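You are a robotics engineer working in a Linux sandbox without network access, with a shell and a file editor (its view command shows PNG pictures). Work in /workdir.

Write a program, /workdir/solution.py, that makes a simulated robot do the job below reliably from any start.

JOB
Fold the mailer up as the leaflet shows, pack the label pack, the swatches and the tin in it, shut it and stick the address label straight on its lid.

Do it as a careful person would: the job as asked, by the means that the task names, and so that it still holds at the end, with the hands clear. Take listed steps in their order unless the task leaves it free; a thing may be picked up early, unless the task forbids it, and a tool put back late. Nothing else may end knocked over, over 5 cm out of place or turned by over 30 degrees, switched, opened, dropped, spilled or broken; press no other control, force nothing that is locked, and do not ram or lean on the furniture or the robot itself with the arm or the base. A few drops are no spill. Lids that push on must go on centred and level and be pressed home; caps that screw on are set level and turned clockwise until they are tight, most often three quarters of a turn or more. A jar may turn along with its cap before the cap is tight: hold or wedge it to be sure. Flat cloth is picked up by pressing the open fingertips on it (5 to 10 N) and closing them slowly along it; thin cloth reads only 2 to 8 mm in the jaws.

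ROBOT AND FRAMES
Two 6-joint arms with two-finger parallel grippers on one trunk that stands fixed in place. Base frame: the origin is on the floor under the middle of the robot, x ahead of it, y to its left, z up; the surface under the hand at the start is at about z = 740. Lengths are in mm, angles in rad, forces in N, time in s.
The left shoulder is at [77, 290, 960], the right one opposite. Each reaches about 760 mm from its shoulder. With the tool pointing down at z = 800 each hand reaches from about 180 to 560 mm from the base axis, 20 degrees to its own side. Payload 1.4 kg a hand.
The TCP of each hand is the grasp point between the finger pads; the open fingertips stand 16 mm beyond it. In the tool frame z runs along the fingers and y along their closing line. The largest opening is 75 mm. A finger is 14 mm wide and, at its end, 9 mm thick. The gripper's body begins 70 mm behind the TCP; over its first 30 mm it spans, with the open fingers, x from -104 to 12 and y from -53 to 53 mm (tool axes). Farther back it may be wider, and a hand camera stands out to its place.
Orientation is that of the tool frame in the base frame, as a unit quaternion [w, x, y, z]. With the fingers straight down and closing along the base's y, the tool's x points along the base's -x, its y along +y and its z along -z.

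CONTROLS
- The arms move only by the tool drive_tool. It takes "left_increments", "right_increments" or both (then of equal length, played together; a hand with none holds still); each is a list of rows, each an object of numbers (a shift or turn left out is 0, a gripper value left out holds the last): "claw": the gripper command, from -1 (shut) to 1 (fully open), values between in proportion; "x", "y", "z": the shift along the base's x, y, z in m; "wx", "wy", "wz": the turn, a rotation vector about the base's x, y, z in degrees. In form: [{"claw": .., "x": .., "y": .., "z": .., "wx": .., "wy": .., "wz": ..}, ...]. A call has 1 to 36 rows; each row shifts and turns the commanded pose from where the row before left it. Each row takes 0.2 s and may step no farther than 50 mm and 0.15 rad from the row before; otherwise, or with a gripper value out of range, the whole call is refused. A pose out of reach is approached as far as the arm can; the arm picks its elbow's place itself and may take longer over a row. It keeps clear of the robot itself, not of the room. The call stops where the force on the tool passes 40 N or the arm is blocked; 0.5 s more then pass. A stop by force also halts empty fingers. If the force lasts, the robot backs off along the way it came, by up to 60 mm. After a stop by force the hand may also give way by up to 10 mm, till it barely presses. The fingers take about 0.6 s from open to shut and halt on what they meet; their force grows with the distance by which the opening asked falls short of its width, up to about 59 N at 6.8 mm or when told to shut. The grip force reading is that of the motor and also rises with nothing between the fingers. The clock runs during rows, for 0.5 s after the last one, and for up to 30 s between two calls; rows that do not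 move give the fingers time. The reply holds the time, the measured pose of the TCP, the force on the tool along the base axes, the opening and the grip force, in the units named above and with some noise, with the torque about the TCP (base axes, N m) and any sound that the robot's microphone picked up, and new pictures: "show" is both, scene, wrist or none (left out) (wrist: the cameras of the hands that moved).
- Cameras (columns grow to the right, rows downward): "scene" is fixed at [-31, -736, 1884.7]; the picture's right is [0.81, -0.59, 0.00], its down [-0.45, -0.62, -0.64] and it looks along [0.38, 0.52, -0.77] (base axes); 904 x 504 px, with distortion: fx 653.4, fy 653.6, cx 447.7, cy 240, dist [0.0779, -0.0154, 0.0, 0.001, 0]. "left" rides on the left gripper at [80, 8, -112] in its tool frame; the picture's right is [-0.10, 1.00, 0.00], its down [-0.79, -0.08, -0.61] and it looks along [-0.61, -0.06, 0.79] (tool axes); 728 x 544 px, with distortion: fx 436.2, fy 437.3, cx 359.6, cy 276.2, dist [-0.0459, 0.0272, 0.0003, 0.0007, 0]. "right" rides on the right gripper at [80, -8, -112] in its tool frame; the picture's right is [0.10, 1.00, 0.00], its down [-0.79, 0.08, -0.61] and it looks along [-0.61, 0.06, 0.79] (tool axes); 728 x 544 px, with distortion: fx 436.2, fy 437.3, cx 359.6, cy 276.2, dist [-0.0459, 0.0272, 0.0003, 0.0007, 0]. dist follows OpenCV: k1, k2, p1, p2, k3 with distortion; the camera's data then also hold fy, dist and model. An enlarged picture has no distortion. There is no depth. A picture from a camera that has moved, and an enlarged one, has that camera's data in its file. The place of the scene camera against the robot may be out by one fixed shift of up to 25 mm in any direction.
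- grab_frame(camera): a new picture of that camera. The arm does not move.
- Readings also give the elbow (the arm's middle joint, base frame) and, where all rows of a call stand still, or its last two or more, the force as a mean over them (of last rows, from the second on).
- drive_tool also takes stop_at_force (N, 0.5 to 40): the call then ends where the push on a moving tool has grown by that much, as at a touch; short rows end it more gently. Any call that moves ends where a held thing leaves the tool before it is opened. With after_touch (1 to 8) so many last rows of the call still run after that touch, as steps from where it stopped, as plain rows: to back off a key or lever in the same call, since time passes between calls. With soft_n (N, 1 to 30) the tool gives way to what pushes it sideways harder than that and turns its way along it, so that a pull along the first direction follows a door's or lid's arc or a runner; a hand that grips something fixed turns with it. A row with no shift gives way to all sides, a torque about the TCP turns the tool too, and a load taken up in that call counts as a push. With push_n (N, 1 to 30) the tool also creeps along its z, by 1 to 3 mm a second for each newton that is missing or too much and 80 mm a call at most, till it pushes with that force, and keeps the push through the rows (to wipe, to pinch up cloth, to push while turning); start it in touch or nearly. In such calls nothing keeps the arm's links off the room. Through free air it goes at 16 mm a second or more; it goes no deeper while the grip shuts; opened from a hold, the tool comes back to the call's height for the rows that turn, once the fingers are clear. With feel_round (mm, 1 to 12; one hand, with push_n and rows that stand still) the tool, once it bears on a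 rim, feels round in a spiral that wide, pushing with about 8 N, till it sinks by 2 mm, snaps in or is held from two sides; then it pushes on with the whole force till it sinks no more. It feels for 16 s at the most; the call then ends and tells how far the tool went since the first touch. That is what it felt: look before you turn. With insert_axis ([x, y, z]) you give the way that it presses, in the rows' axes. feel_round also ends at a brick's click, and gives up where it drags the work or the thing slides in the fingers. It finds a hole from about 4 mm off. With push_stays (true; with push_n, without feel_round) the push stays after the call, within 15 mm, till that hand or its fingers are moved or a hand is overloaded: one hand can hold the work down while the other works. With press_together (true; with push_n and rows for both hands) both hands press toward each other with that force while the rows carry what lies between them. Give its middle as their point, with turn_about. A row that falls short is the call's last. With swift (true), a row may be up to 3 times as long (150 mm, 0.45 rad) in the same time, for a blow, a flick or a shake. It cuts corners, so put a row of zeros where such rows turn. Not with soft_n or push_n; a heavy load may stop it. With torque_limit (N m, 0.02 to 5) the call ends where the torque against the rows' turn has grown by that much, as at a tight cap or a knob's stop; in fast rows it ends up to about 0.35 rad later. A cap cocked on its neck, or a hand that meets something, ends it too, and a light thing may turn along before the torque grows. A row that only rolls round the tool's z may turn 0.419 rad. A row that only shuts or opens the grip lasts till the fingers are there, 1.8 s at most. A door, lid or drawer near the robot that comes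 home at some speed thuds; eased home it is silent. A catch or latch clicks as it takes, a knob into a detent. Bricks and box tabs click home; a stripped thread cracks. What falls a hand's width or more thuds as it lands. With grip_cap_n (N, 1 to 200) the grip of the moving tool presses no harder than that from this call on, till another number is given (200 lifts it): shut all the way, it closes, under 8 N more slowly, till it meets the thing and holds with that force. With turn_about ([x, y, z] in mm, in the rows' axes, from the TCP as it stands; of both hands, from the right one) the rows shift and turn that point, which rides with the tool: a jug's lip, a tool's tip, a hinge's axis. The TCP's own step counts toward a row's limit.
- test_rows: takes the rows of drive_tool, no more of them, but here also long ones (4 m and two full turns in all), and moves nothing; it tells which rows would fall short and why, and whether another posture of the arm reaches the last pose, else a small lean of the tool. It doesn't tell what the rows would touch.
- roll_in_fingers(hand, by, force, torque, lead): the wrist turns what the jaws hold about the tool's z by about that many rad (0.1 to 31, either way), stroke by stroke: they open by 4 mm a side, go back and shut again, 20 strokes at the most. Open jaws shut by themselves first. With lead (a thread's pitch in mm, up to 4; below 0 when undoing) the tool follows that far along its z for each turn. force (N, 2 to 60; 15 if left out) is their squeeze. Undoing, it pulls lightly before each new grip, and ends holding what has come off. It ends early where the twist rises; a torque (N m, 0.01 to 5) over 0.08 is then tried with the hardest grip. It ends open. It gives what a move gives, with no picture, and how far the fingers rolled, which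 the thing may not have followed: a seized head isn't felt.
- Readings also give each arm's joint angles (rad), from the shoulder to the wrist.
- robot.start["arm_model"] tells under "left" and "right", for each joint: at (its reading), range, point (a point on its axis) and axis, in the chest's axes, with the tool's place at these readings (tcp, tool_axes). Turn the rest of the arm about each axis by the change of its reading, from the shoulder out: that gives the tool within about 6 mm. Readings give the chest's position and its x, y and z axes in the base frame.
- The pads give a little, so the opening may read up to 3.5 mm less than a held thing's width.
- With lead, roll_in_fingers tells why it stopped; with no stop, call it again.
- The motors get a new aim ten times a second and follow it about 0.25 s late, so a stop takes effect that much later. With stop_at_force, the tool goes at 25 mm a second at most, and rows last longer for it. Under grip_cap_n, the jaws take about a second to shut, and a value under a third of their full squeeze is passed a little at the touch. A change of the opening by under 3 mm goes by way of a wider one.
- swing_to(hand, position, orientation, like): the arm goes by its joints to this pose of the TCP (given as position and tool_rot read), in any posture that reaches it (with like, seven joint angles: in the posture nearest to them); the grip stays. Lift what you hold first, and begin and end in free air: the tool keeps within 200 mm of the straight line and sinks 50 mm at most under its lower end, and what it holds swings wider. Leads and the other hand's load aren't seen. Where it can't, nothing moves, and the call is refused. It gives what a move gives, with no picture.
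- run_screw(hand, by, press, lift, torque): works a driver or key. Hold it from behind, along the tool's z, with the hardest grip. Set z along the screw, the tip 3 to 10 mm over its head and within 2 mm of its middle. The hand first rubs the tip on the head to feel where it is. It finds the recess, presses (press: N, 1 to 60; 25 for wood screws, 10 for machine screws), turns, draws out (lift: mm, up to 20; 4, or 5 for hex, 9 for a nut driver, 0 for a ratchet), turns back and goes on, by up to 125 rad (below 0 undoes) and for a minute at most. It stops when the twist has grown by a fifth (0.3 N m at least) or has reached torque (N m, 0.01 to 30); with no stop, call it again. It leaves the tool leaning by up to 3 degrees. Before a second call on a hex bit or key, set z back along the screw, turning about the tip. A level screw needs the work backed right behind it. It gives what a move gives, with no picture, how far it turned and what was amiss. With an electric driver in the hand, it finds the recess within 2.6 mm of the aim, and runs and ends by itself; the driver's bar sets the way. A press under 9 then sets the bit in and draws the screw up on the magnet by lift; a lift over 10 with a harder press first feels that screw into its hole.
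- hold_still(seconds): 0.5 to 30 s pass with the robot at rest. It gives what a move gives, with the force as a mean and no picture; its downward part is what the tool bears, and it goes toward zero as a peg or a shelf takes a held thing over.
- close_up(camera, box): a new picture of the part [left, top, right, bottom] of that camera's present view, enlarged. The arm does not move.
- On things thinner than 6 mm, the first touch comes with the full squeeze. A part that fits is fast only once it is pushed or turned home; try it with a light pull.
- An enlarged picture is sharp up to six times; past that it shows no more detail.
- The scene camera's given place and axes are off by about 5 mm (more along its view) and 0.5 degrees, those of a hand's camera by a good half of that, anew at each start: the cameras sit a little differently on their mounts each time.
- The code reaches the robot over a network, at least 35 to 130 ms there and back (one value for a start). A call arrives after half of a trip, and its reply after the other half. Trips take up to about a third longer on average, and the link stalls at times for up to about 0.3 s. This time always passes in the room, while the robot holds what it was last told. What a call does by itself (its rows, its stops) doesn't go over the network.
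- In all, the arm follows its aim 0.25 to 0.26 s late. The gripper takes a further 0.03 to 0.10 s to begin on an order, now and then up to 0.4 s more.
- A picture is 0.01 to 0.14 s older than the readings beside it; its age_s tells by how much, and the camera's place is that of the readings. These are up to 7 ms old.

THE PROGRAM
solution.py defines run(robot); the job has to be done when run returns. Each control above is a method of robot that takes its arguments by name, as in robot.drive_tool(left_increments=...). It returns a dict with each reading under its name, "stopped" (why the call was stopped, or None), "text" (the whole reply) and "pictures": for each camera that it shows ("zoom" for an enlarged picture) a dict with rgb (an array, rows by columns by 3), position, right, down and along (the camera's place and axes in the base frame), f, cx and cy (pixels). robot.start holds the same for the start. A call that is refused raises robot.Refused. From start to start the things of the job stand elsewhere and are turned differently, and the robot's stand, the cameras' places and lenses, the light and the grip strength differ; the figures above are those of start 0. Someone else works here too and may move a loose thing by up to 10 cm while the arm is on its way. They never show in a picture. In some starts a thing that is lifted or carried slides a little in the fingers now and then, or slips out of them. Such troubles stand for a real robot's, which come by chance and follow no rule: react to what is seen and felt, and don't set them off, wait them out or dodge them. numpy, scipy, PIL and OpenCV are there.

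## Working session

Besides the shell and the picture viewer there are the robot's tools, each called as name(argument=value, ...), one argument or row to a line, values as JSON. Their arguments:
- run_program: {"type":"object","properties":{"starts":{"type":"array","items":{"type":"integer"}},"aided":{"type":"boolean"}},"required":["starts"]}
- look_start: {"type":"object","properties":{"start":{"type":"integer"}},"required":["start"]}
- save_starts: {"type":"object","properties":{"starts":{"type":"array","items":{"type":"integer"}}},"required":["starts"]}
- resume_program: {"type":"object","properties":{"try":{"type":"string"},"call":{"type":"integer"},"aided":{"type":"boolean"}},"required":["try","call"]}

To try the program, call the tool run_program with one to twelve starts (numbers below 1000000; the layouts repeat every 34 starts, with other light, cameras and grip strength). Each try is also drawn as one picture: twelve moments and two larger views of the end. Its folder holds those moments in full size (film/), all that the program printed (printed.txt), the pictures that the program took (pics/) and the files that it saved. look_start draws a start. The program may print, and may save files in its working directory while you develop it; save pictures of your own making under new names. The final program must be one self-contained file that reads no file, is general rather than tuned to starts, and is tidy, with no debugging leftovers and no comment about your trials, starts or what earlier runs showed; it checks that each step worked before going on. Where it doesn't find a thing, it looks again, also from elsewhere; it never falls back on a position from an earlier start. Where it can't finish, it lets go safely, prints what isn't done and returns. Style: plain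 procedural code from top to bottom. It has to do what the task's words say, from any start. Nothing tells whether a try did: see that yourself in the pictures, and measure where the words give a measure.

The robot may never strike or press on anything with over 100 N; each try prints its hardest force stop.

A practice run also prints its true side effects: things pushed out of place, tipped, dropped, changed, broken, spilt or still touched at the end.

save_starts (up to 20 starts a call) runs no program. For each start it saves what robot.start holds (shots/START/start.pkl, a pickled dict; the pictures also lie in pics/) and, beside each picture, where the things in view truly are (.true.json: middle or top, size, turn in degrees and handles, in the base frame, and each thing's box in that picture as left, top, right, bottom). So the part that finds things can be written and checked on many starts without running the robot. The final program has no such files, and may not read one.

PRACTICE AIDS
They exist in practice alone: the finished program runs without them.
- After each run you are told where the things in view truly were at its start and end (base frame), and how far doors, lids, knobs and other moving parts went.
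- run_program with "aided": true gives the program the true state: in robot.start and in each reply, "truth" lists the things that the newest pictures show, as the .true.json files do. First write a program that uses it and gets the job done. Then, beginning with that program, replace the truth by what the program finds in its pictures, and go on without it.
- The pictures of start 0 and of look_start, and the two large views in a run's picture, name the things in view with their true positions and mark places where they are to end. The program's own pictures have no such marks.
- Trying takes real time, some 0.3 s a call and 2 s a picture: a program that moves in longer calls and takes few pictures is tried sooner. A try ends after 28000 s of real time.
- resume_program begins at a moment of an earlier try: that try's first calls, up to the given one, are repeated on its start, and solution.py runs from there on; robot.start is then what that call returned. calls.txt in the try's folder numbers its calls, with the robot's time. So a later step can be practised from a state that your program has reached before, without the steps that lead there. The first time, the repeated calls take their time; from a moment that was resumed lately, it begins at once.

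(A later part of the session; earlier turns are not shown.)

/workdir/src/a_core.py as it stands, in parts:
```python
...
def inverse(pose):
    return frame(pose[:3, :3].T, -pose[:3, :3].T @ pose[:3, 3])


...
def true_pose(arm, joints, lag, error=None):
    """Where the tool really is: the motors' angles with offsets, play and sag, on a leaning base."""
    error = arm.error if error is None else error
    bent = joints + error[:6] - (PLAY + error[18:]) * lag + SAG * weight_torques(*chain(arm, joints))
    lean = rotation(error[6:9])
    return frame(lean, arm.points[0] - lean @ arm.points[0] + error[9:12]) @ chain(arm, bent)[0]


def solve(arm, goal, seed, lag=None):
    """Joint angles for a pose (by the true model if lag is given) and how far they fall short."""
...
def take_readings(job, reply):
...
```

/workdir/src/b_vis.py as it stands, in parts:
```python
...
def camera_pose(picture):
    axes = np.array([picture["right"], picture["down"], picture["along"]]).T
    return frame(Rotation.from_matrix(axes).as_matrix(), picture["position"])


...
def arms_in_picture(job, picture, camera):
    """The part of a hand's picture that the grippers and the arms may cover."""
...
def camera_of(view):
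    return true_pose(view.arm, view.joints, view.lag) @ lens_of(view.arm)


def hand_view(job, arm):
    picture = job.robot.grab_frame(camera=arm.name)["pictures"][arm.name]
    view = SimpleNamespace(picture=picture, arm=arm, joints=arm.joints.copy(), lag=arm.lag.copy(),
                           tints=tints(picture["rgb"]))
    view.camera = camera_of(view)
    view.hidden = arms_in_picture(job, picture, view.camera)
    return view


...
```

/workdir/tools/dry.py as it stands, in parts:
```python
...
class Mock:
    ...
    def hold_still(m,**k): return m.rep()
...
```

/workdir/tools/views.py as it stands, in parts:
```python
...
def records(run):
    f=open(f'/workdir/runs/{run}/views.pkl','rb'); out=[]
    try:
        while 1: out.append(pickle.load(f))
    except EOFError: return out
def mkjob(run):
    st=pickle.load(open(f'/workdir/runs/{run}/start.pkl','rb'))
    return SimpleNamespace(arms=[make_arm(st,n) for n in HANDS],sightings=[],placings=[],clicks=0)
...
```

run_program(
  starts=[4,12,22,10,13],
  aided=true,
)

```text
start 4: the program ran to its end; ended at 46 s after 36 calls; force stops 0; side effects: none; picture: runs/080_start4/film.png
truly, at the start (base frame, mm): mailer middle [426.0, 74.0, 741.0], turned 145.0 degrees; label pack middle [492.0, 424.0, 748.0], turned -172.0 degrees; mailer inside top [424.0, 71.0, 743.0], turned 145.0 degrees; swatches middle [351.0, 368.0, 748.0], turned -142.0 degrees; tin middle [315.0, -333.0, 748.0], turned -29.0 degrees; address label middle [476.0, -306.0, 815.0], turned -66.0 degrees; mailer right front ear middle [379.0, 217.0, 741.0], turned to -0.0 degrees (shut 90.0, open 0.0); mailer right wall top middle [291.0, 169.0, 741.0], turned to -0.0 degrees (shut 90.0, open 0.0); mailer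 right inner wall middle [263.0, 189.0, 741.0], turned to 0.0 degrees (shut 90.0, open 0.0); mailer right outer wall middle [320.0, 149.0, 741.0], turned to -0.0 degrees (shut 90.0, open 0.0); mailer right back ear middle [276.0, 71.0, 741.0], turned to 0.0 degrees (shut 90.0, open 0.0); mailer front wall middle [478.0, 148.0, 741.0], turned to 0.0 degrees (shut 90.0, open 0.0); label feeder middle [503.0, -294.0, 777.0], turned -66.0 degrees; mailer back wall middle [374.0, 0.0, 741.0], turned to -0.0 degrees (shut 90.0, open 0.0); mailer right lid wing middle [232.0, -10.0, 741.0], turned to 0.0 degrees (shut 90.0, open 0.0); mailer left front ear middle [577.0, 77.0, 741.0], turned to -0.0 degrees (shut 90.0, open 0.0)
truly, at the end (base frame, mm): mailer middle [426.0, 74.0, 741.0], turned 145.0 degrees; label pack middle [492.0, 424.0, 748.0], turned -172.0 degrees; mailer inside top [424.0, 71.0, 743.0], turned 145.0 degrees; swatches middle [351.0, 368.0, 748.0], turned -142.0 degrees; tin middle [315.0, -333.0, 748.0], turned -29.0 degrees; address label middle [476.0, -306.0, 815.0], turned -66.0 degrees; mailer right front ear middle [379.0, 217.0, 741.0], turned to -0.0 degrees (shut 90.0, open 0.0); label feeder middle [503.0, -294.0, 777.0], turned -66.0 degrees; mailer right inner wall middle [263.0, 189.0, 741.0], turned to 0.0 degrees (shut 90.0, open 0.0); mailer right wall top middle [291.0, 169.0, 741.0], turned to -0.0 degrees (shut 90.0, open 0.0); mailer right outer wall middle [320.0, 149.0, 741.0], turned to -0.0 degrees (shut 90.0, open 0.0); mailer tuck flap middle [274.0, -142.0, 741.0], turned to -0.0 degrees (shut 90.0, open 0.0); mailer left lid wing middle [413.0, -137.0, 741.0], turned to 0.0 degrees (shut 90.0, open 0.0); mailer front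 wall middle [478.0, 148.0, 741.0], turned to 0.0 degrees (shut 90.0, open 0.0); mailer lid middle [323.0, -73.0, 741.0], turned to -0.0 degrees (shut 90.0, open 0.0); mailer right back ear middle [276.0, 71.0, 741.0], turned to 0.0 degrees (shut 90.0, open 0.0)
truly, parts that move: mailer right front ear turns from 90 (shut) to 0 (open) degrees: -0 at the start, -0 to -0 on the way, -0 at the end; mailer right wall top turns from 90 (shut) to 0 (open) degrees: -0 at the start, -0 to -0 on the way, -0 at the end; mailer right inner wall turns from 90 (shut) to 0 (open) degrees: 0 at the start, 0 to 0 on the way, 0 at the end; mailer right outer wall turns from 90 (shut) to 0 (open) degrees: -0 at the start, -0 to -0 on the way, -0 at the end; mailer right back ear turns from 90 (shut) to 0 (open) degrees: 0 at the start, 0 to 0 on the way, 0 at the end; mailer front wall turns from 90 (shut) to 0 (open) degrees: 0 at the start, 0 to 0 on the way, 0 at the end; mailer back wall turns from 90 (shut) to 0 (open) degrees: -0 at the start, -0 to -0 on the way, -0 at the end; mailer right lid wing turns from 90 (shut) to 0 (open) degrees: 0 at the start, 0 to 0 on the way, 0 at the end

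start 12: the program ran to its end; ended at 51 s after 36 calls; force stops 0; side effects: none; picture: runs/080_start12/film.png
truly, at the start (base frame, mm): mailer middle [469.0, -168.0, 741.0], turned 42.0 degrees; label pack middle [487.0, 153.0, 748.0], turned 107.0 degrees; mailer inside top [466.0, -165.0, 743.0], turned 42.0 degrees; swatches middle [380.0, 249.0, 748.0], turned -143.0 degrees; tin middle [466.0, -524.0, 748.0], turned -5.0 degrees; address label middle [640.0, -390.0, 815.0], turned -70.0 degrees; mailer tuck flap middle [291.0, 27.0, 741.0], turned to -0.0 degrees (shut 90.0, open 0.0); mailer lid middle [348.0, -36.0, 741.0], turned to -0.0 degrees (shut 90.0, open 0.0); mailer left lid wing middle [266.0, -109.0, 741.0], turned to 0.0 degrees (shut 90.0, open 0.0); mailer right lid wing middle [429.0, 39.0, 741.0], turned to 0.0 degrees (shut 90.0, open 0.0); mailer back wall middle [408.0, -101.0, 741.0], turned to -0.0 degrees (shut 90.0, open 0.0); mailer left back ear middle [319.0, -184.0, 741.0], turned to 0.0 degrees (shut 90.0, open 0.0); mailer right back ear middle [499.0, -21.0, 741.0], turned to 0.0 degrees (shut 90.0, open 0.0); mailer left inner wall middle [322.0, -302.0, 741.0], turned to 0.0 degrees (shut 90.0, open 0.0); mailer left outer wall middle [373.0, -256.0, 741.0], turned to -0.0 degrees (shut 90.0, open 0.0); mailer right outer wall middle [565.0, -81.0, 741.0], turned to -0.0 degrees (shut 90.0, open 0.0)
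truly, at the end (base frame, mm): mailer middle [469.0, -168.0, 741.0], turned 42.0 degrees; label pack middle [487.0, 153.0, 748.0], turned 107.0 degrees; mailer inside top [466.0, -165.0, 743.0], turned 42.0 degrees; swatches middle [380.0, 249.0, 748.0], turned -143.0 degrees; tin middle [466.0, -524.0, 748.0], turned -5.0 degrees; address label middle [640.0, -390.0, 815.0], turned -70.0 degrees; mailer left wall top middle [347.0, -279.0, 741.0], turned to -0.0 degrees (shut 90.0, open 0.0); mailer left inner wall middle [322.0, -302.0, 741.0], turned to 0.0 degrees (shut 90.0, open 0.0); mailer left outer wall middle [373.0, -256.0, 741.0], turned to -0.0 degrees (shut 90.0, open 0.0); mailer left front ear middle [439.0, -316.0, 741.0], turned to -0.0 degrees (shut 90.0, open 0.0); mailer left back ear middle [319.0, -184.0, 741.0], turned to 0.0 degrees (shut 90.0, open 0.0); mailer left lid wing middle [266.0, -109.0, 741.0], turned to 0.0 degrees (shut 90.0, open 0.0); mailer front wall middle [530.0, -235.0, 741.0], turned to 0.0 degrees (shut 90.0, open 0.0); mailer back wall middle [408.0, -101.0, 741.0], turned to -0.0 degrees (shut 90.0, open 0.0); mailer lid middle [348.0, -36.0, 741.0], turned to -0.0 degrees (shut 90.0, open 0.0); mailer tuck flap middle [291.0, 27.0, 741.0], turned to -0.0 degrees (shut 90.0, open 0.0)
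truly, parts that move: mailer tuck flap turns from 90 (shut) to 0 (open) degrees: -0 at the start, -0 to -0 on the way, -0 at the end; mailer lid turns from 90 (shut) to 0 (open) degrees: -0 at the start, -0 to -0 on the way, -0 at the end; mailer left lid wing turns from 90 (shut) to 0 (open) degrees: 0 at the start, 0 to 0 on the way, 0 at the end; mailer right lid wing turns from 90 (shut) to 0 (open) degrees: 0 at the start, 0 to 0 on the way, 0 at the end; mailer back wall turns from 90 (shut) to 0 (open) degrees: -0 at the start, -0 to -0 on the way, -0 at the end; mailer left back ear turns from 90 (shut) to 0 (open) degrees: 0 at the start, 0 to 0 on the way, 0 at the end; mailer right back ear turns from 90 (shut) to 0 (open) degrees: 0 at the start, 0 to 0 on the way, 0 at the end; mailer left inner wall turns from 90 (shut) to 0 (open) degrees: 0 at the start, 0 to 0 on the way, 0 at the end

start 22: the program ran to its end; ended at 46 s after 36 calls; force stops 0; side effects: none; picture: runs/080_start22/film.png
truly, at the start (base frame, mm): mailer middle [446.0, -28.0, 741.0], turned 153.0 degrees; label pack middle [492.0, 183.0, 748.0], turned -113.0 degrees; mailer inside top [445.0, -32.0, 743.0], turned 153.0 degrees; swatches middle [419.0, 288.0, 748.0], turned 114.0 degrees; tin middle [391.0, -359.0, 748.0], turned -179.0 degrees; address label middle [551.0, -434.0, 815.0], turned -93.0 degrees; mailer right lid wing middle [265.0, -137.0, 741.0], turned to 0.0 degrees (shut 90.0, open 0.0); mailer lid middle [364.0, -187.0, 741.0], turned to -0.0 degrees (shut 90.0, open 0.0); mailer tuck flap middle [324.0, -263.0, 741.0], turned to -0.0 degrees (shut 90.0, open 0.0); mailer right back ear middle [298.0, -51.0, 741.0], turned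 to 0.0 degrees (shut 90.0, open 0.0); mailer back wall middle [405.0, -109.0, 741.0], turned to -0.0 degrees (shut 90.0, open 0.0); mailer left lid wing middle [461.0, -239.0, 741.0], turned to 0.0 degrees (shut 90.0, open 0.0); mailer right outer wall middle [331.0, 32.0, 741.0], turned to -0.0 degrees (shut 90.0, open 0.0); mailer right wall top middle [300.0, 48.0, 741.0], turned to -0.0 degrees (shut 90.0, open 0.0); mailer left back ear middle [513.0, -163.0, 741.0], turned to 0.0 degrees (shut 90.0, open 0.0); mailer right inner wall middle [270.0, 64.0, 741.0], turned to -0.0 degrees (shut 90.0, open 0.0)
truly, at the end (base frame, mm): mailer middle [446.0, -28.0, 741.0], turned 153.0 degrees; label pack middle [492.0, 183.0, 748.0], turned -113.0 degrees; mailer inside top [445.0, -32.0, 743.0], turned 153.0 degrees; swatches middle [419.0, 288.0, 748.0], turned 114.0 degrees; tin middle [391.0, -359.0, 748.0], turned -179.0 degrees; address label middle [551.0, -434.0, 815.0], turned -93.0 degrees; mailer tuck flap middle [324.0, -263.0, 741.0], turned to -0.0 degrees (shut 90.0, open 0.0); mailer lid middle [364.0, -187.0, 741.0], turned to -0.0 degrees (shut 90.0, open 0.0); mailer left lid wing middle [461.0, -239.0, 741.0], turned to 0.0 degrees (shut 90.0, open 0.0); mailer right lid wing middle [265.0, -137.0, 741.0], turned to 0.0 degrees (shut 90.0, open 0.0); mailer right front ear middle [380.0, 107.0, 741.0], turned to -0.0 degrees (shut 90.0, open 0.0); mailer back wall middle [405.0, -109.0, 741.0], turned to -0.0 degrees (shut 90.0, open 0.0); mailer left back ear middle [513.0, -163.0, 741.0], turned to 0.0 degrees (shut 90.0, open 0.0); mailer right inner wall middle [270.0, 64.0, 741.0], turned to -0.0 degrees (shut 90.0, open 0.0); mailer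 right back ear middle [298.0, -51.0, 741.0], turned to 0.0 degrees (shut 90.0, open 0.0); mailer right wall top middle [300.0, 48.0, 741.0], turned to -0.0 degrees (shut 90.0, open 0.0)
truly, parts that move: mailer right lid wing turns from 90 (shut) to 0 (open) degrees: 0 at the start, 0 to 0 on the way, 0 at the end; mailer lid turns from 90 (shut) to 0 (open) degrees: -0 at the start, -0 to -0 on the way, -0 at the end; mailer tuck flap turns from 90 (shut) to 0 (open) degrees: -0 at the start, -0 to -0 on the way, -0 at the end; mailer right back ear turns from 90 (shut) to 0 (open) degrees: 0 at the start, 0 to 0 on the way, 0 at the end; mailer back wall turns from 90 (shut) to 0 (open) degrees: -0 at the start, -0 to -0 on the way, -0 at the end; mailer left lid wing turns from 90 (shut) to 0 (open) degrees: 0 at the start, 0 to 0 on the way, 0 at the end; mailer right outer wall turns from 90 (shut) to 0 (open) degrees: -0 at the start, -0 to -0 on the way, -0 at the end; mailer right wall top turns from 90 (shut) to 0 (open) degrees: -0 at the start, -0 to -0 on the way, -0 at the end

start 10: the program ran to its end; ended at 45 s after 36 calls; force stops 0; side effects: none; picture: runs/080_start10/film.png
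truly, at the start (base frame, mm): mailer middle [293.0, -72.0, 741.0], turned -99.0 degrees; label pack middle [514.0, 242.0, 748.0], turned 31.0 degrees; mailer inside top [297.0, -73.0, 743.0], turned -99.0 degrees; swatches middle [457.0, 159.0, 748.0], turned -9.0 degrees; tin middle [560.0, -284.0, 748.0], turned 165.0 degrees; address label middle [506.0, -445.0, 815.0], turned -80.0 degrees; mailer right inner wall middle [261.0, -269.0, 741.0], turned to 0.0 degrees (shut 90.0, open 0.0); mailer right wall top middle [267.0, -235.0, 741.0], turned to 0.0 degrees (shut 90.0, open 0.0); mailer left inner wall middle [325.0, 124.0, 741.0], turned to 0.0 degrees (shut 90.0, open 0.0); label feeder middle [536.0, -440.0, 777.0], turned -80.0 degrees; mailer right outer wall middle [272.0, -201.0, 741.0], turned to -0.0 degrees (shut 90.0, open 0.0); mailer left wall top middle [320.0, 90.0, 741.0], turned to 0.0 degrees (shut 90.0, open 0.0); mailer right back ear middle [362.0, -206.0, 741.0], turned to 0.0 degrees (shut 90.0, open 0.0); mailer right front ear middle [186.0, -177.0, 741.0], turned to -0.0 degrees (shut 90.0, open 0.0); mailer left front ear middle [225.0, 62.0, 741.0], turned to -0.0 degrees (shut 90.0, open 0.0); mailer left outer wall middle [314.0, 56.0, 741.0], turned to -0.0 degrees (shut 90.0, open 0.0)
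truly, at the end (base frame, mm): mailer middle [293.0, -72.0, 741.0], turned -99.0 degrees; label pack middle [514.0, 242.0, 748.0], turned 31.0 degrees; mailer inside top [297.0, -73.0, 743.0], turned -99.0 degrees; swatches middle [457.0, 159.0, 748.0], turned -9.0 degrees; tin middle [560.0, -284.0, 748.0], turned 165.0 degrees; address label middle [506.0, -445.0, 815.0], turned -80.0 degrees; mailer right inner wall middle [261.0, -269.0, 741.0], turned to 0.0 degrees (shut 90.0, open 0.0); mailer right back ear middle [362.0, -206.0, 741.0], turned to 0.0 degrees (shut 90.0, open 0.0); mailer right wall top middle [267.0, -235.0, 741.0], turned to 0.0 degrees (shut 90.0, open 0.0); mailer right outer wall middle [272.0, -201.0, 741.0], turned to -0.0 degrees (shut 90.0, open 0.0); mailer right lid wing middle [453.0, -210.0, 741.0], turned to 0.0 degrees (shut 90.0, open 0.0); mailer left inner wall middle [325.0, 124.0, 741.0], turned to 0.0 degrees (shut 90.0, open 0.0); mailer right front ear middle [186.0, -177.0, 741.0], turned to -0.0 degrees (shut 90.0, open 0.0); mailer left wall top middle [320.0, 90.0, 741.0], turned to 0.0 degrees (shut 90.0, open 0.0); mailer back wall middle [383.0, -87.0, 741.0], turned to -0.0 degrees (shut 90.0, open 0.0); label feeder middle [536.0, -440.0, 777.0], turned -80.0 degrees
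truly, parts that move: mailer right inner wall turns from 90 (shut) to 0 (open) degrees: 0 at the start, 0 to 0 on the way, 0 at the end; mailer right wall top turns from 90 (shut) to 0 (open) degrees: 0 at the start, 0 to 0 on the way, 0 at the end; mailer left inner wall turns from 90 (shut) to 0 (open) degrees: 0 at the start, 0 to 0 on the way, 0 at the end; mailer right outer wall turns from 90 (shut) to 0 (open) degrees: -0 at the start, -0 to -0 on the way, -0 at the end; mailer left wall top turns from 90 (shut) to 0 (open) degrees: 0 at the start, 0 to 0 on the way, 0 at the end; mailer right back ear turns from 90 (shut) to 0 (open) degrees: 0 at the start, 0 to 0 on the way, 0 at the end; mailer right front ear turns from 90 (shut) to 0 (open) degrees: -0 at the start, -0 to -0 on the way, -0 at the end; mailer left front ear turns from 90 (shut) to 0 (open) degrees: -0 at the start, -0 to -0 on the way, -0 at the end

start 13: the program ran to its end; ended at 50 s after 36 calls; force stops 0; side effects: none; picture: runs/080_start13/film.png
truly, at the start (base frame, mm): mailer middle [475.0, 42.0, 741.0], turned 99.0 degrees; label pack middle [368.0, 338.0, 748.0], turned 8.0 degrees; mailer inside top [471.0, 41.0, 743.0], turned 99.0 degrees; swatches middle [490.0, 406.0, 748.0], turned 56.0 degrees; tin middle [364.0, -236.0, 748.0], turned -159.0 degrees; address label middle [497.0, -323.0, 815.0], turned -114.0 degrees; mailer left lid wing middle [315.0, -96.0, 741.0], turned to 0.0 degrees (shut 90.0, open 0.0); mailer left back ear middle [406.0, -92.0, 741.0], turned to 0.0 degrees (shut 90.0, open 0.0); mailer lid middle [297.0, 13.0, 741.0], turned to -0.0 degrees (shut 90.0, open 0.0); mailer right lid wing middle [279.0,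 122.0, 741.0], turned to 0.0 degrees (shut 90.0, open 0.0); mailer right back ear middle [367.0, 147.0, 741.0], turned to 0.0 degrees (shut 90.0, open 0.0); mailer tuck flap middle [213.0, -1.0, 741.0], turned to -0.0 degrees (shut 90.0, open 0.0); mailer back wall middle [385.0, 27.0, 741.0], turned to -0.0 degrees (shut 90.0, open 0.0); mailer left outer wall middle [496.0, -86.0, 741.0], turned to -0.0 degrees (shut 90.0, open 0.0); mailer left wall top middle [501.0, -121.0, 741.0], turned to 0.0 degrees (shut 90.0, open 0.0); mailer right wall top middle [448.0, 205.0, 741.0], turned to 0.0 degrees (shut 90.0, open 0.0)
truly, at the end (base frame, mm): mailer middle [475.0, 42.0, 741.0], turned 99.0 degrees; label pack middle [368.0, 338.0, 748.0], turned 8.0 degrees; mailer inside top [471.0, 41.0, 743.0], turned 99.0 degrees; swatches middle [490.0, 406.0, 748.0], turned 56.0 degrees; tin middle [364.0, -236.0, 748.0], turned -159.0 degrees; address label middle [497.0, -323.0, 815.0], turned -114.0 degrees; mailer right inner wall middle [443.0, 239.0, 741.0], turned to 0.0 degrees (shut 90.0, open 0.0); mailer right wall top middle [448.0, 205.0, 741.0], turned to 0.0 degrees (shut 90.0, open 0.0); mailer right back ear middle [367.0, 147.0, 741.0], turned to 0.0 degrees (shut 90.0, open 0.0); label feeder middle [525.0, -335.0, 777.0], turned -114.0 degrees; mailer right outer wall middle [454.0, 170.0, 741.0], turned to -0.0 degrees (shut 90.0, open 0.0); mailer right lid wing middle [279.0, 122.0, 741.0], turned to 0.0 degrees (shut 90.0, open 0.0); mailer left lid wing middle [315.0, -96.0, 741.0], turned to 0.0 degrees (shut 90.0, open 0.0); mailer left back ear middle [406.0, -92.0, 741.0], turned to 0.0 degrees (shut 90.0, open 0.0); mailer left inner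 wall middle [507.0, -154.0, 741.0], turned to 0.0 degrees (shut 90.0, open 0.0); mailer left wall top middle [501.0, -121.0, 741.0], turned to 0.0 degrees (shut 90.0, open 0.0)
truly, parts that move: mailer left lid wing turns from 90 (shut) to 0 (open) degrees: 0 at the start, 0 to 0 on the way, 0 at the end; mailer left back ear turns from 90 (shut) to 0 (open) degrees: 0 at the start, 0 to 0 on the way, 0 at the end; mailer lid turns from 90 (shut) to 0 (open) degrees: -0 at the start, -0 to -0 on the way, -0 at the end; mailer right lid wing turns from 90 (shut) to 0 (open) degrees: 0 at the start, 0 to 0 on the way, 0 at the end; mailer right back ear turns from 90 (shut) to 0 (open) degrees: 0 at the start, 0 to 0 on the way, 0 at the end; mailer tuck flap turns from 90 (shut) to 0 (open) degrees: -0 at the start, -0 to -0 on the way, -0 at the end; mailer back wall turns from 90 (shut) to 0 (open) degrees: -0 at the start, -0 to -0 on the way, -0 at the end; mailer left outer wall turns from 90 (shut) to 0 (open) degrees: -0 at the start, -0 to -0 on the way, -0 at the end
```

```bash
cd /workdir; python3 -W ignore tools/surv.py 080_start4 080_start12 080_start22 080_start10 080_start13
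```

```text
   play [array([ 4.1,  0.6,  0.9, -1.3,  2. , -2.1]), array([ 4.8,  0.3,  2.1, -4.5, -0.8, -6.8])] [array([  0.2, -15.5,   2.3]), array([  7.1, -26.2,   2.5])]
080_start4 True n=21 fit=0.86 off=[-2.   3.1],0.4 t=1,14 lab:[-0.5 -0.7],-0,d1.7 swa:[ 0.8 -0.9],-1,d1.3 tin:[ 3.3 -0.6],0,d1.3 add:[ 2.9 -6.6],-8,d3.6 edge 248 t=3
   play [array([ 3.1, -0.3,  1.5, -1.8,  0.6, -5.6]), array([ 3.8,  0. ,  2.4, -3.6, -0.8, -9.4])] [array([ -0. , -11.7,   0.4]), array([ -0.7, -26. ,   1.6])]
080_start12 True n=19 fit=1.30 off=[-6.4  3.8],0.7 t=2,13 lab:[3.5 2.7],-0,d1.3 swa:[ 3.7 -1.4],0,d1.4 tin:[-1.4  4.4],-0,d1.4 add:[ 2.1 -1. ],-2,d2.4 edge 288 t=3
   play [array([2.9, 1.6, 0.3, 8.7, 5. , 6.7]), array([ 4. , -0.3,  0.6, -2.1,  2. , -3.6])] [array([  1.9, -19. ,  -2.1]), array([  0.5, -17.3,  -1.7])]
080_start22 True n=19 fit=1.05 off=[-0.3 -2.5],-0.9 t=1,14 lab:[1.6 0.6],-1,d1.6 swa:[-7.1 -0.1],-0,d1.7 tin:[4.4 3.1],0,d1.2 add:[11.1 -4.6],-15,d3.8 edge 296 t=3
   play [array([ 3.6,  1.2,  1.1,  0.8,  3. , -0.1]), array([ 4.7, -1.4,  1.9, -4.2,  1.2, -4.9])] [array([  2.6, -22. ,   1.1]), array([ -6.7, -25.1,  -1.3])]
080_start10 True n=20 fit=1.01 off=[-1.4  0. ],0.1 t=1,14 lab:[-1.1  0.5],-0,d1.6 swa:[-1.3 -0.3],0,d1.2 tin:[3.2 0.4],0,d1.4 add:[5.4 1.9],-2,d3.0 edge 196 t=3
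   play [array([ 4.2, -0.8,  1.6, -4.5,  0.3, -7.1]), array([  5. ,  -0.6,   3.7,  -5.5,  -2.3, -10.7])] [array([ -0.9, -25.9,   2.4]), array([ -0.5, -26.8,   1.2])]
080_start13 True n=22 fit=1.58 off=[-12.    5.7],1.4 t=1,15 lab:[ 5.5 -0.5],-0,d1.2 swa:[ 6.3 -1. ],-0,d1.8 tin:[5.3 1.5],0,d1.3 add:[0.  1.2],-1,d1.6 edge 240 t=2
```

View /workdir/v/a.png

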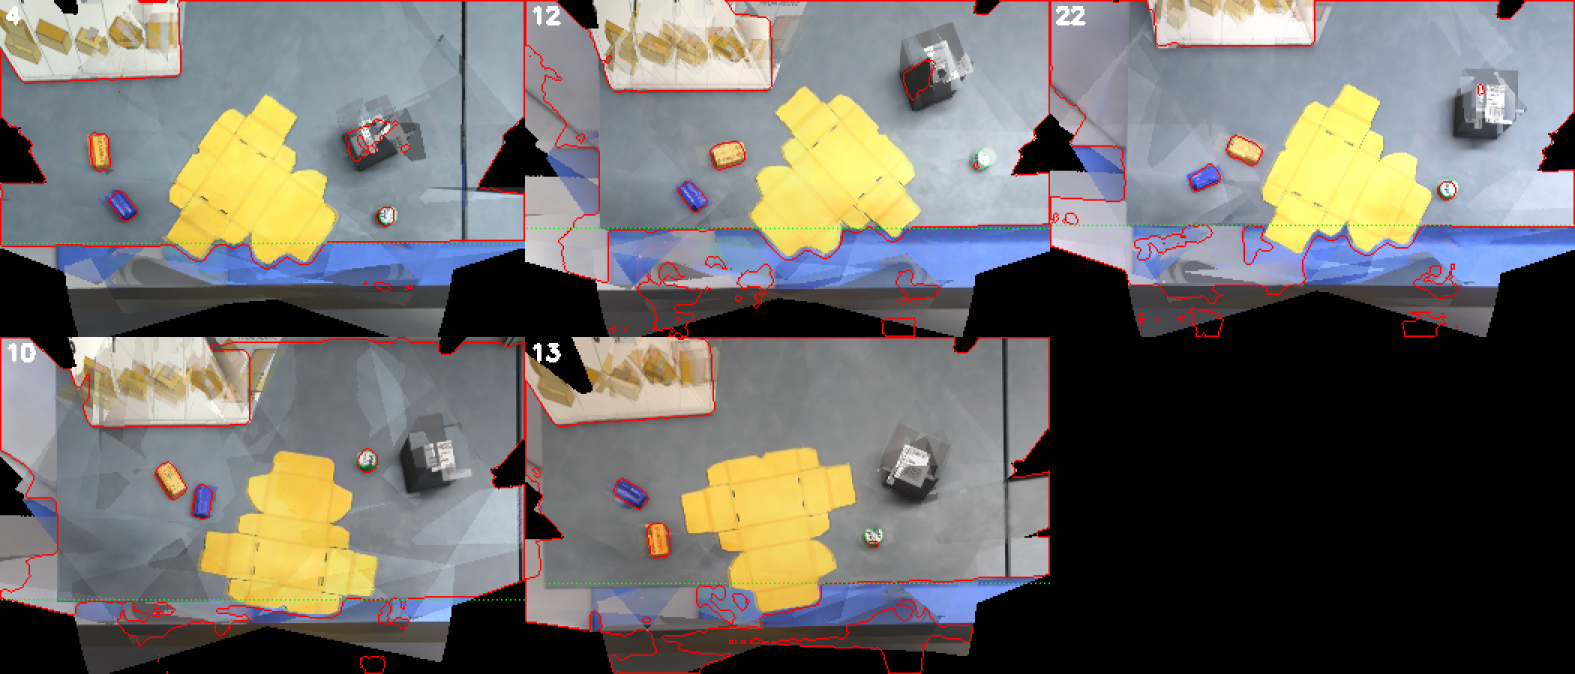

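```bash
cd /workdir && cat > /tmp/c.py <<'EOF'
exec(open('/workdir/tools/views.py').read())
run='080_start13'
job=mkjob(run)
for r in records(run)[4:14]:
    k=r['name']=='right'; a=job.arms[k]; s=r['arms'][k]
    q=solve(a,camera_pose(r['picture'])@inverse(a.lens),s['joints'])[0]
    print(r['name'][0],(q-s['joints'])*1000,s['lag'])
print(r['picture'])
EOF
python3 /tmp/c.py
```

```text
l [  1.    4.   -4.4   2.    2.3 -14.8] [-1.  1. -1. -1.  1. -1.]
r [  0.6   1.4   1.4  -2.3   2.9 -21.9] [-1.  1. -1. -1.  1. -1.]
l [ 2.8  1.   0.8 -1.5  1.5 -5.9] [ 1. -1.  1.  1. -1. -1.]
r [ -2.9  -2.9   5.   -0.6  -4.6 -15.3] [ 1. -1.  1.  1. -1. -1.]
l [ -2.8   2.2   1.8 -21.   -7.7  15.3] [-1. -1.  1. -1. -1.  1.]
r [ -1.9  -1.5  -1.9 -22.   -3.2  23. ] [-1. -1.  1. -1. -1.  1.]
l [-1.2  2.8 -1.1 17.7 -2.3 -7.4] [-1.  1. -1.  1. -1. -1.]
r [-0.5  2.  -5.1 26.  -2.9 -9.3] [-1.  1. -1.  1. -1. -1.]
l [ 1.2  2.6 -3.4 -6.  13.  -4.5] [ 1. -1.  1. -1.  1. -1.]
r [ -0.1  -1.1   5.3 -19.9  22.1  -9.9] [ 1. -1.  1. -1.  1. -1.]
{'position': array([ 249.4, -162.1,  923.9]), 'right': array([-0.1,  0.9, -0.5]), 'down': array([0.3, 0.5, 0.8]), 'along': array([ 1. , -0.1, -0.3]), 'f': 436.2, 'cx': 359.6, 'cy': 276.2, 'fy': 437.3, 'dist': array([-0.,  0.,  0.,  0.,  0.]), 'model': 'radial', 'age_s': 0.036}
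```

```bash
cd /workdir && python3 - <<'EOF'
s=open('src/b_vis.py').read()
s=s.replace('''    view = SimpleNamespace(picture=picture, arm=arm, joints=arm.joints.copy(), lag=arm.lag.copy(),
                           tints=tints(picture["rgb"]))
    view.camera = camera_of(view)
    view.hidden = arms_in_picture(job, picture, view.camera)
    return view
''','''    arm.joints = solve(arm, camera_pose(picture) @ inverse(arm.lens), arm.joints)[0]
    arm.pose = true_pose(arm, arm.joints, arm.lag)
    view = SimpleNamespace(picture=picture, arm=arm, joints=arm.joints, lag=arm.lag, tints=tints(picture["rgb"]))
    view.camera = camera_of(view)
    view.hidden = arms_in_picture(job, picture, view.camera)
    return view


def look(job, *arms):
    """Views from these hands, once they have come to rest."""
    take_readings(job, job.robot.hold_still(seconds=0.8))
    return [hand_view(job, arm) for arm in arms]
''')
open('src/b_vis.py','w').write(s)
EOF
python3 -W ignore tools/surv.py 079_start30 080_start4 080_start12 080_start22 080_start10 080_start13; python3 -c "
import pickle;st=pickle.load(open('runs/080_start4/start.pkl','rb'));print(st['left_tool_rot'],st['left_position'],list(st['pictures']['left']['right']),list(st['pictures']['left']['position']))"
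```

```text
   play [array([ 2.5,  1.6, -0.3,  4.1,  4.1,  2.6]), array([ 3.3,  0.7, -0.3,  2.4,  2.2,  1.3])] [array([ 0.3, -9.7,  0.7]), array([ -1.9, -21.8,   3.2])]
079_start30 True n=21 fit=0.60 off=[-6.5 -0.2],-0.1 t=1,14 lab:[-4.8 -3.4],1,d2.1 swa:[-3.7 -3.1],0,d1.6 tin:[ 3.5 -1.4],0,d1.4 add:[4.1 1.1],-5,d2.1 edge 192 t=3
   play [array([ 3. ,  1.1, -0.1,  2.8,  4. ,  2. ]), array([2.6, 0.2, 0.9, 3.4, 2.4, 1.4])] [array([ 0.2, -9. ,  2. ]), array([  0.5, -13.9,   3.3])]
080_start4 True n=21 fit=0.57 off=[-1.8  2.7],0.4 t=2,18 lab:[-3.2 -0.5],-0,d1.8 swa:[-1.2 -1. ],-0,d1.3 tin:[0.4 0.5],0,d1.3 add:[ 3.9 -0.3],-6,d3.2 edge 248 t=3
   play [array([2.9, 1.7, 0.8, 4.4, 2.7, 3.7]), array([ 3.3,  0.6, -0.1,  1.2,  3. ,  1.7])] [array([-0.6, -2.8, -0.5]), array([-0.8, -9.4,  1.9])]
080_start12 True n=19 fit=0.64 off=[-6.6  3.7],0.7 t=1,15 lab:[ 1.5 -0.9],-1,d1.5 swa:[-0.2 -0.3],1,d1.5 tin:[-1.2  2.3],-0,d1.4 add:[-1.2  0.4],-2,d2.5 edge 288 t=3
   play [array([ 2.9,  2.2, -0. , 13.1,  6.5, 10.2]), array([ 3.4,  0.9, -0.8,  3.6,  3.7,  5.6])] [array([  3.9, -13.1,  -2.8]), array([-3.7, -3.4, -1.1])]
080_start22 True n=19 fit=1.15 off=[-0.6 -3. ],-1.0 t=1,15 lab:[1.8 0.9],-1,d1.5 swa:[-9.5  1.3],-0,d1.7 tin:[2.3 2. ],0,d1.2 add:[12.3 -5.8],-15,d3.4 edge 296 t=2
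   play [array([3.5, 0.8, 0.8, 4.3, 3.7, 1.7]), array([3.1, 0.7, 0.3, 1.9, 3. , 1.7])] [array([  5.4, -17.8,   0.9]), array([ -6.9, -16.8,  -0.2])]
080_start10 True n=20 fit=0.67 off=[-1.4  0.1],0.1 t=1,16 lab:[-1.6  0.6],-0,d1.6 swa:[-0.4 -3.4],-1,d1.2 tin:[0.6 2.5],0,d1.4 add:[0.9 1.6],-3,d3.2 edge 196 t=3
   play [array([ 3.5,  1.9, -0.1,  1.3,  3.3,  0.9]), array([3.2, 1.1, 0.4, 1.8, 3.1, 1. ])] [array([  1.6, -17.5,   1.7]), array([ -1.6, -17.8,   2. ])]
080_start13 True n=22 fit=0.60 off=[-10.9   5.3],1.4 t=1,15 lab:[2.6 0.2],-0,d1.3 swa:[2.4 0. ],-0,d1.9 tin:[0.5 1.1],0,d1.3 add:[1.7 0.1],-2,d1.5 edge 240 t=2
[0.004, 0.006, 1.0, 0.005] [321.9, 232.2, 952.7] [np.float64(0.1096), np.float64(0.9939), np.float64(0.0113)] [np.float64(240.7), np.float64(239.6), np.float64(1063.0)]
```

```bash
cd /workdir && ls && wc -l src/*.py
```

```text
__pycache__
l2
last
lg
mk
pics
runs
shots
solution.py
src
src_ctx7a
src_ctx8a
start0
tools
v
  338 src/a_core.py
   47 src/b_card.py
  288 src/b_vis.py
  103 src/b_wthings.py
  121 src/c_act.py
  299 src/d_fold.py
  119 src/dev.py
   30 src/e1.py
   16 src/e2.py
  179 src/e_lid.py
   55 src/f_label.py
   41 src/kin0.py
   48 src/vis0.py
   22 src/x1.py
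   33 src/x10.py
   42 src/x11.py
   17 src/x12.py
    7 src/x13.py
   12 src/x14.py
   14 src/x15.py
   16 src/x2.py
   12 src/x3.py
   17 src/x4.py
   15 src/x5.py
   17 src/x6.py
   33 src/x7.py
    9 src/x8.py
   26 src/x9.py
    9 src/z_wrap.py
 1985 total
```

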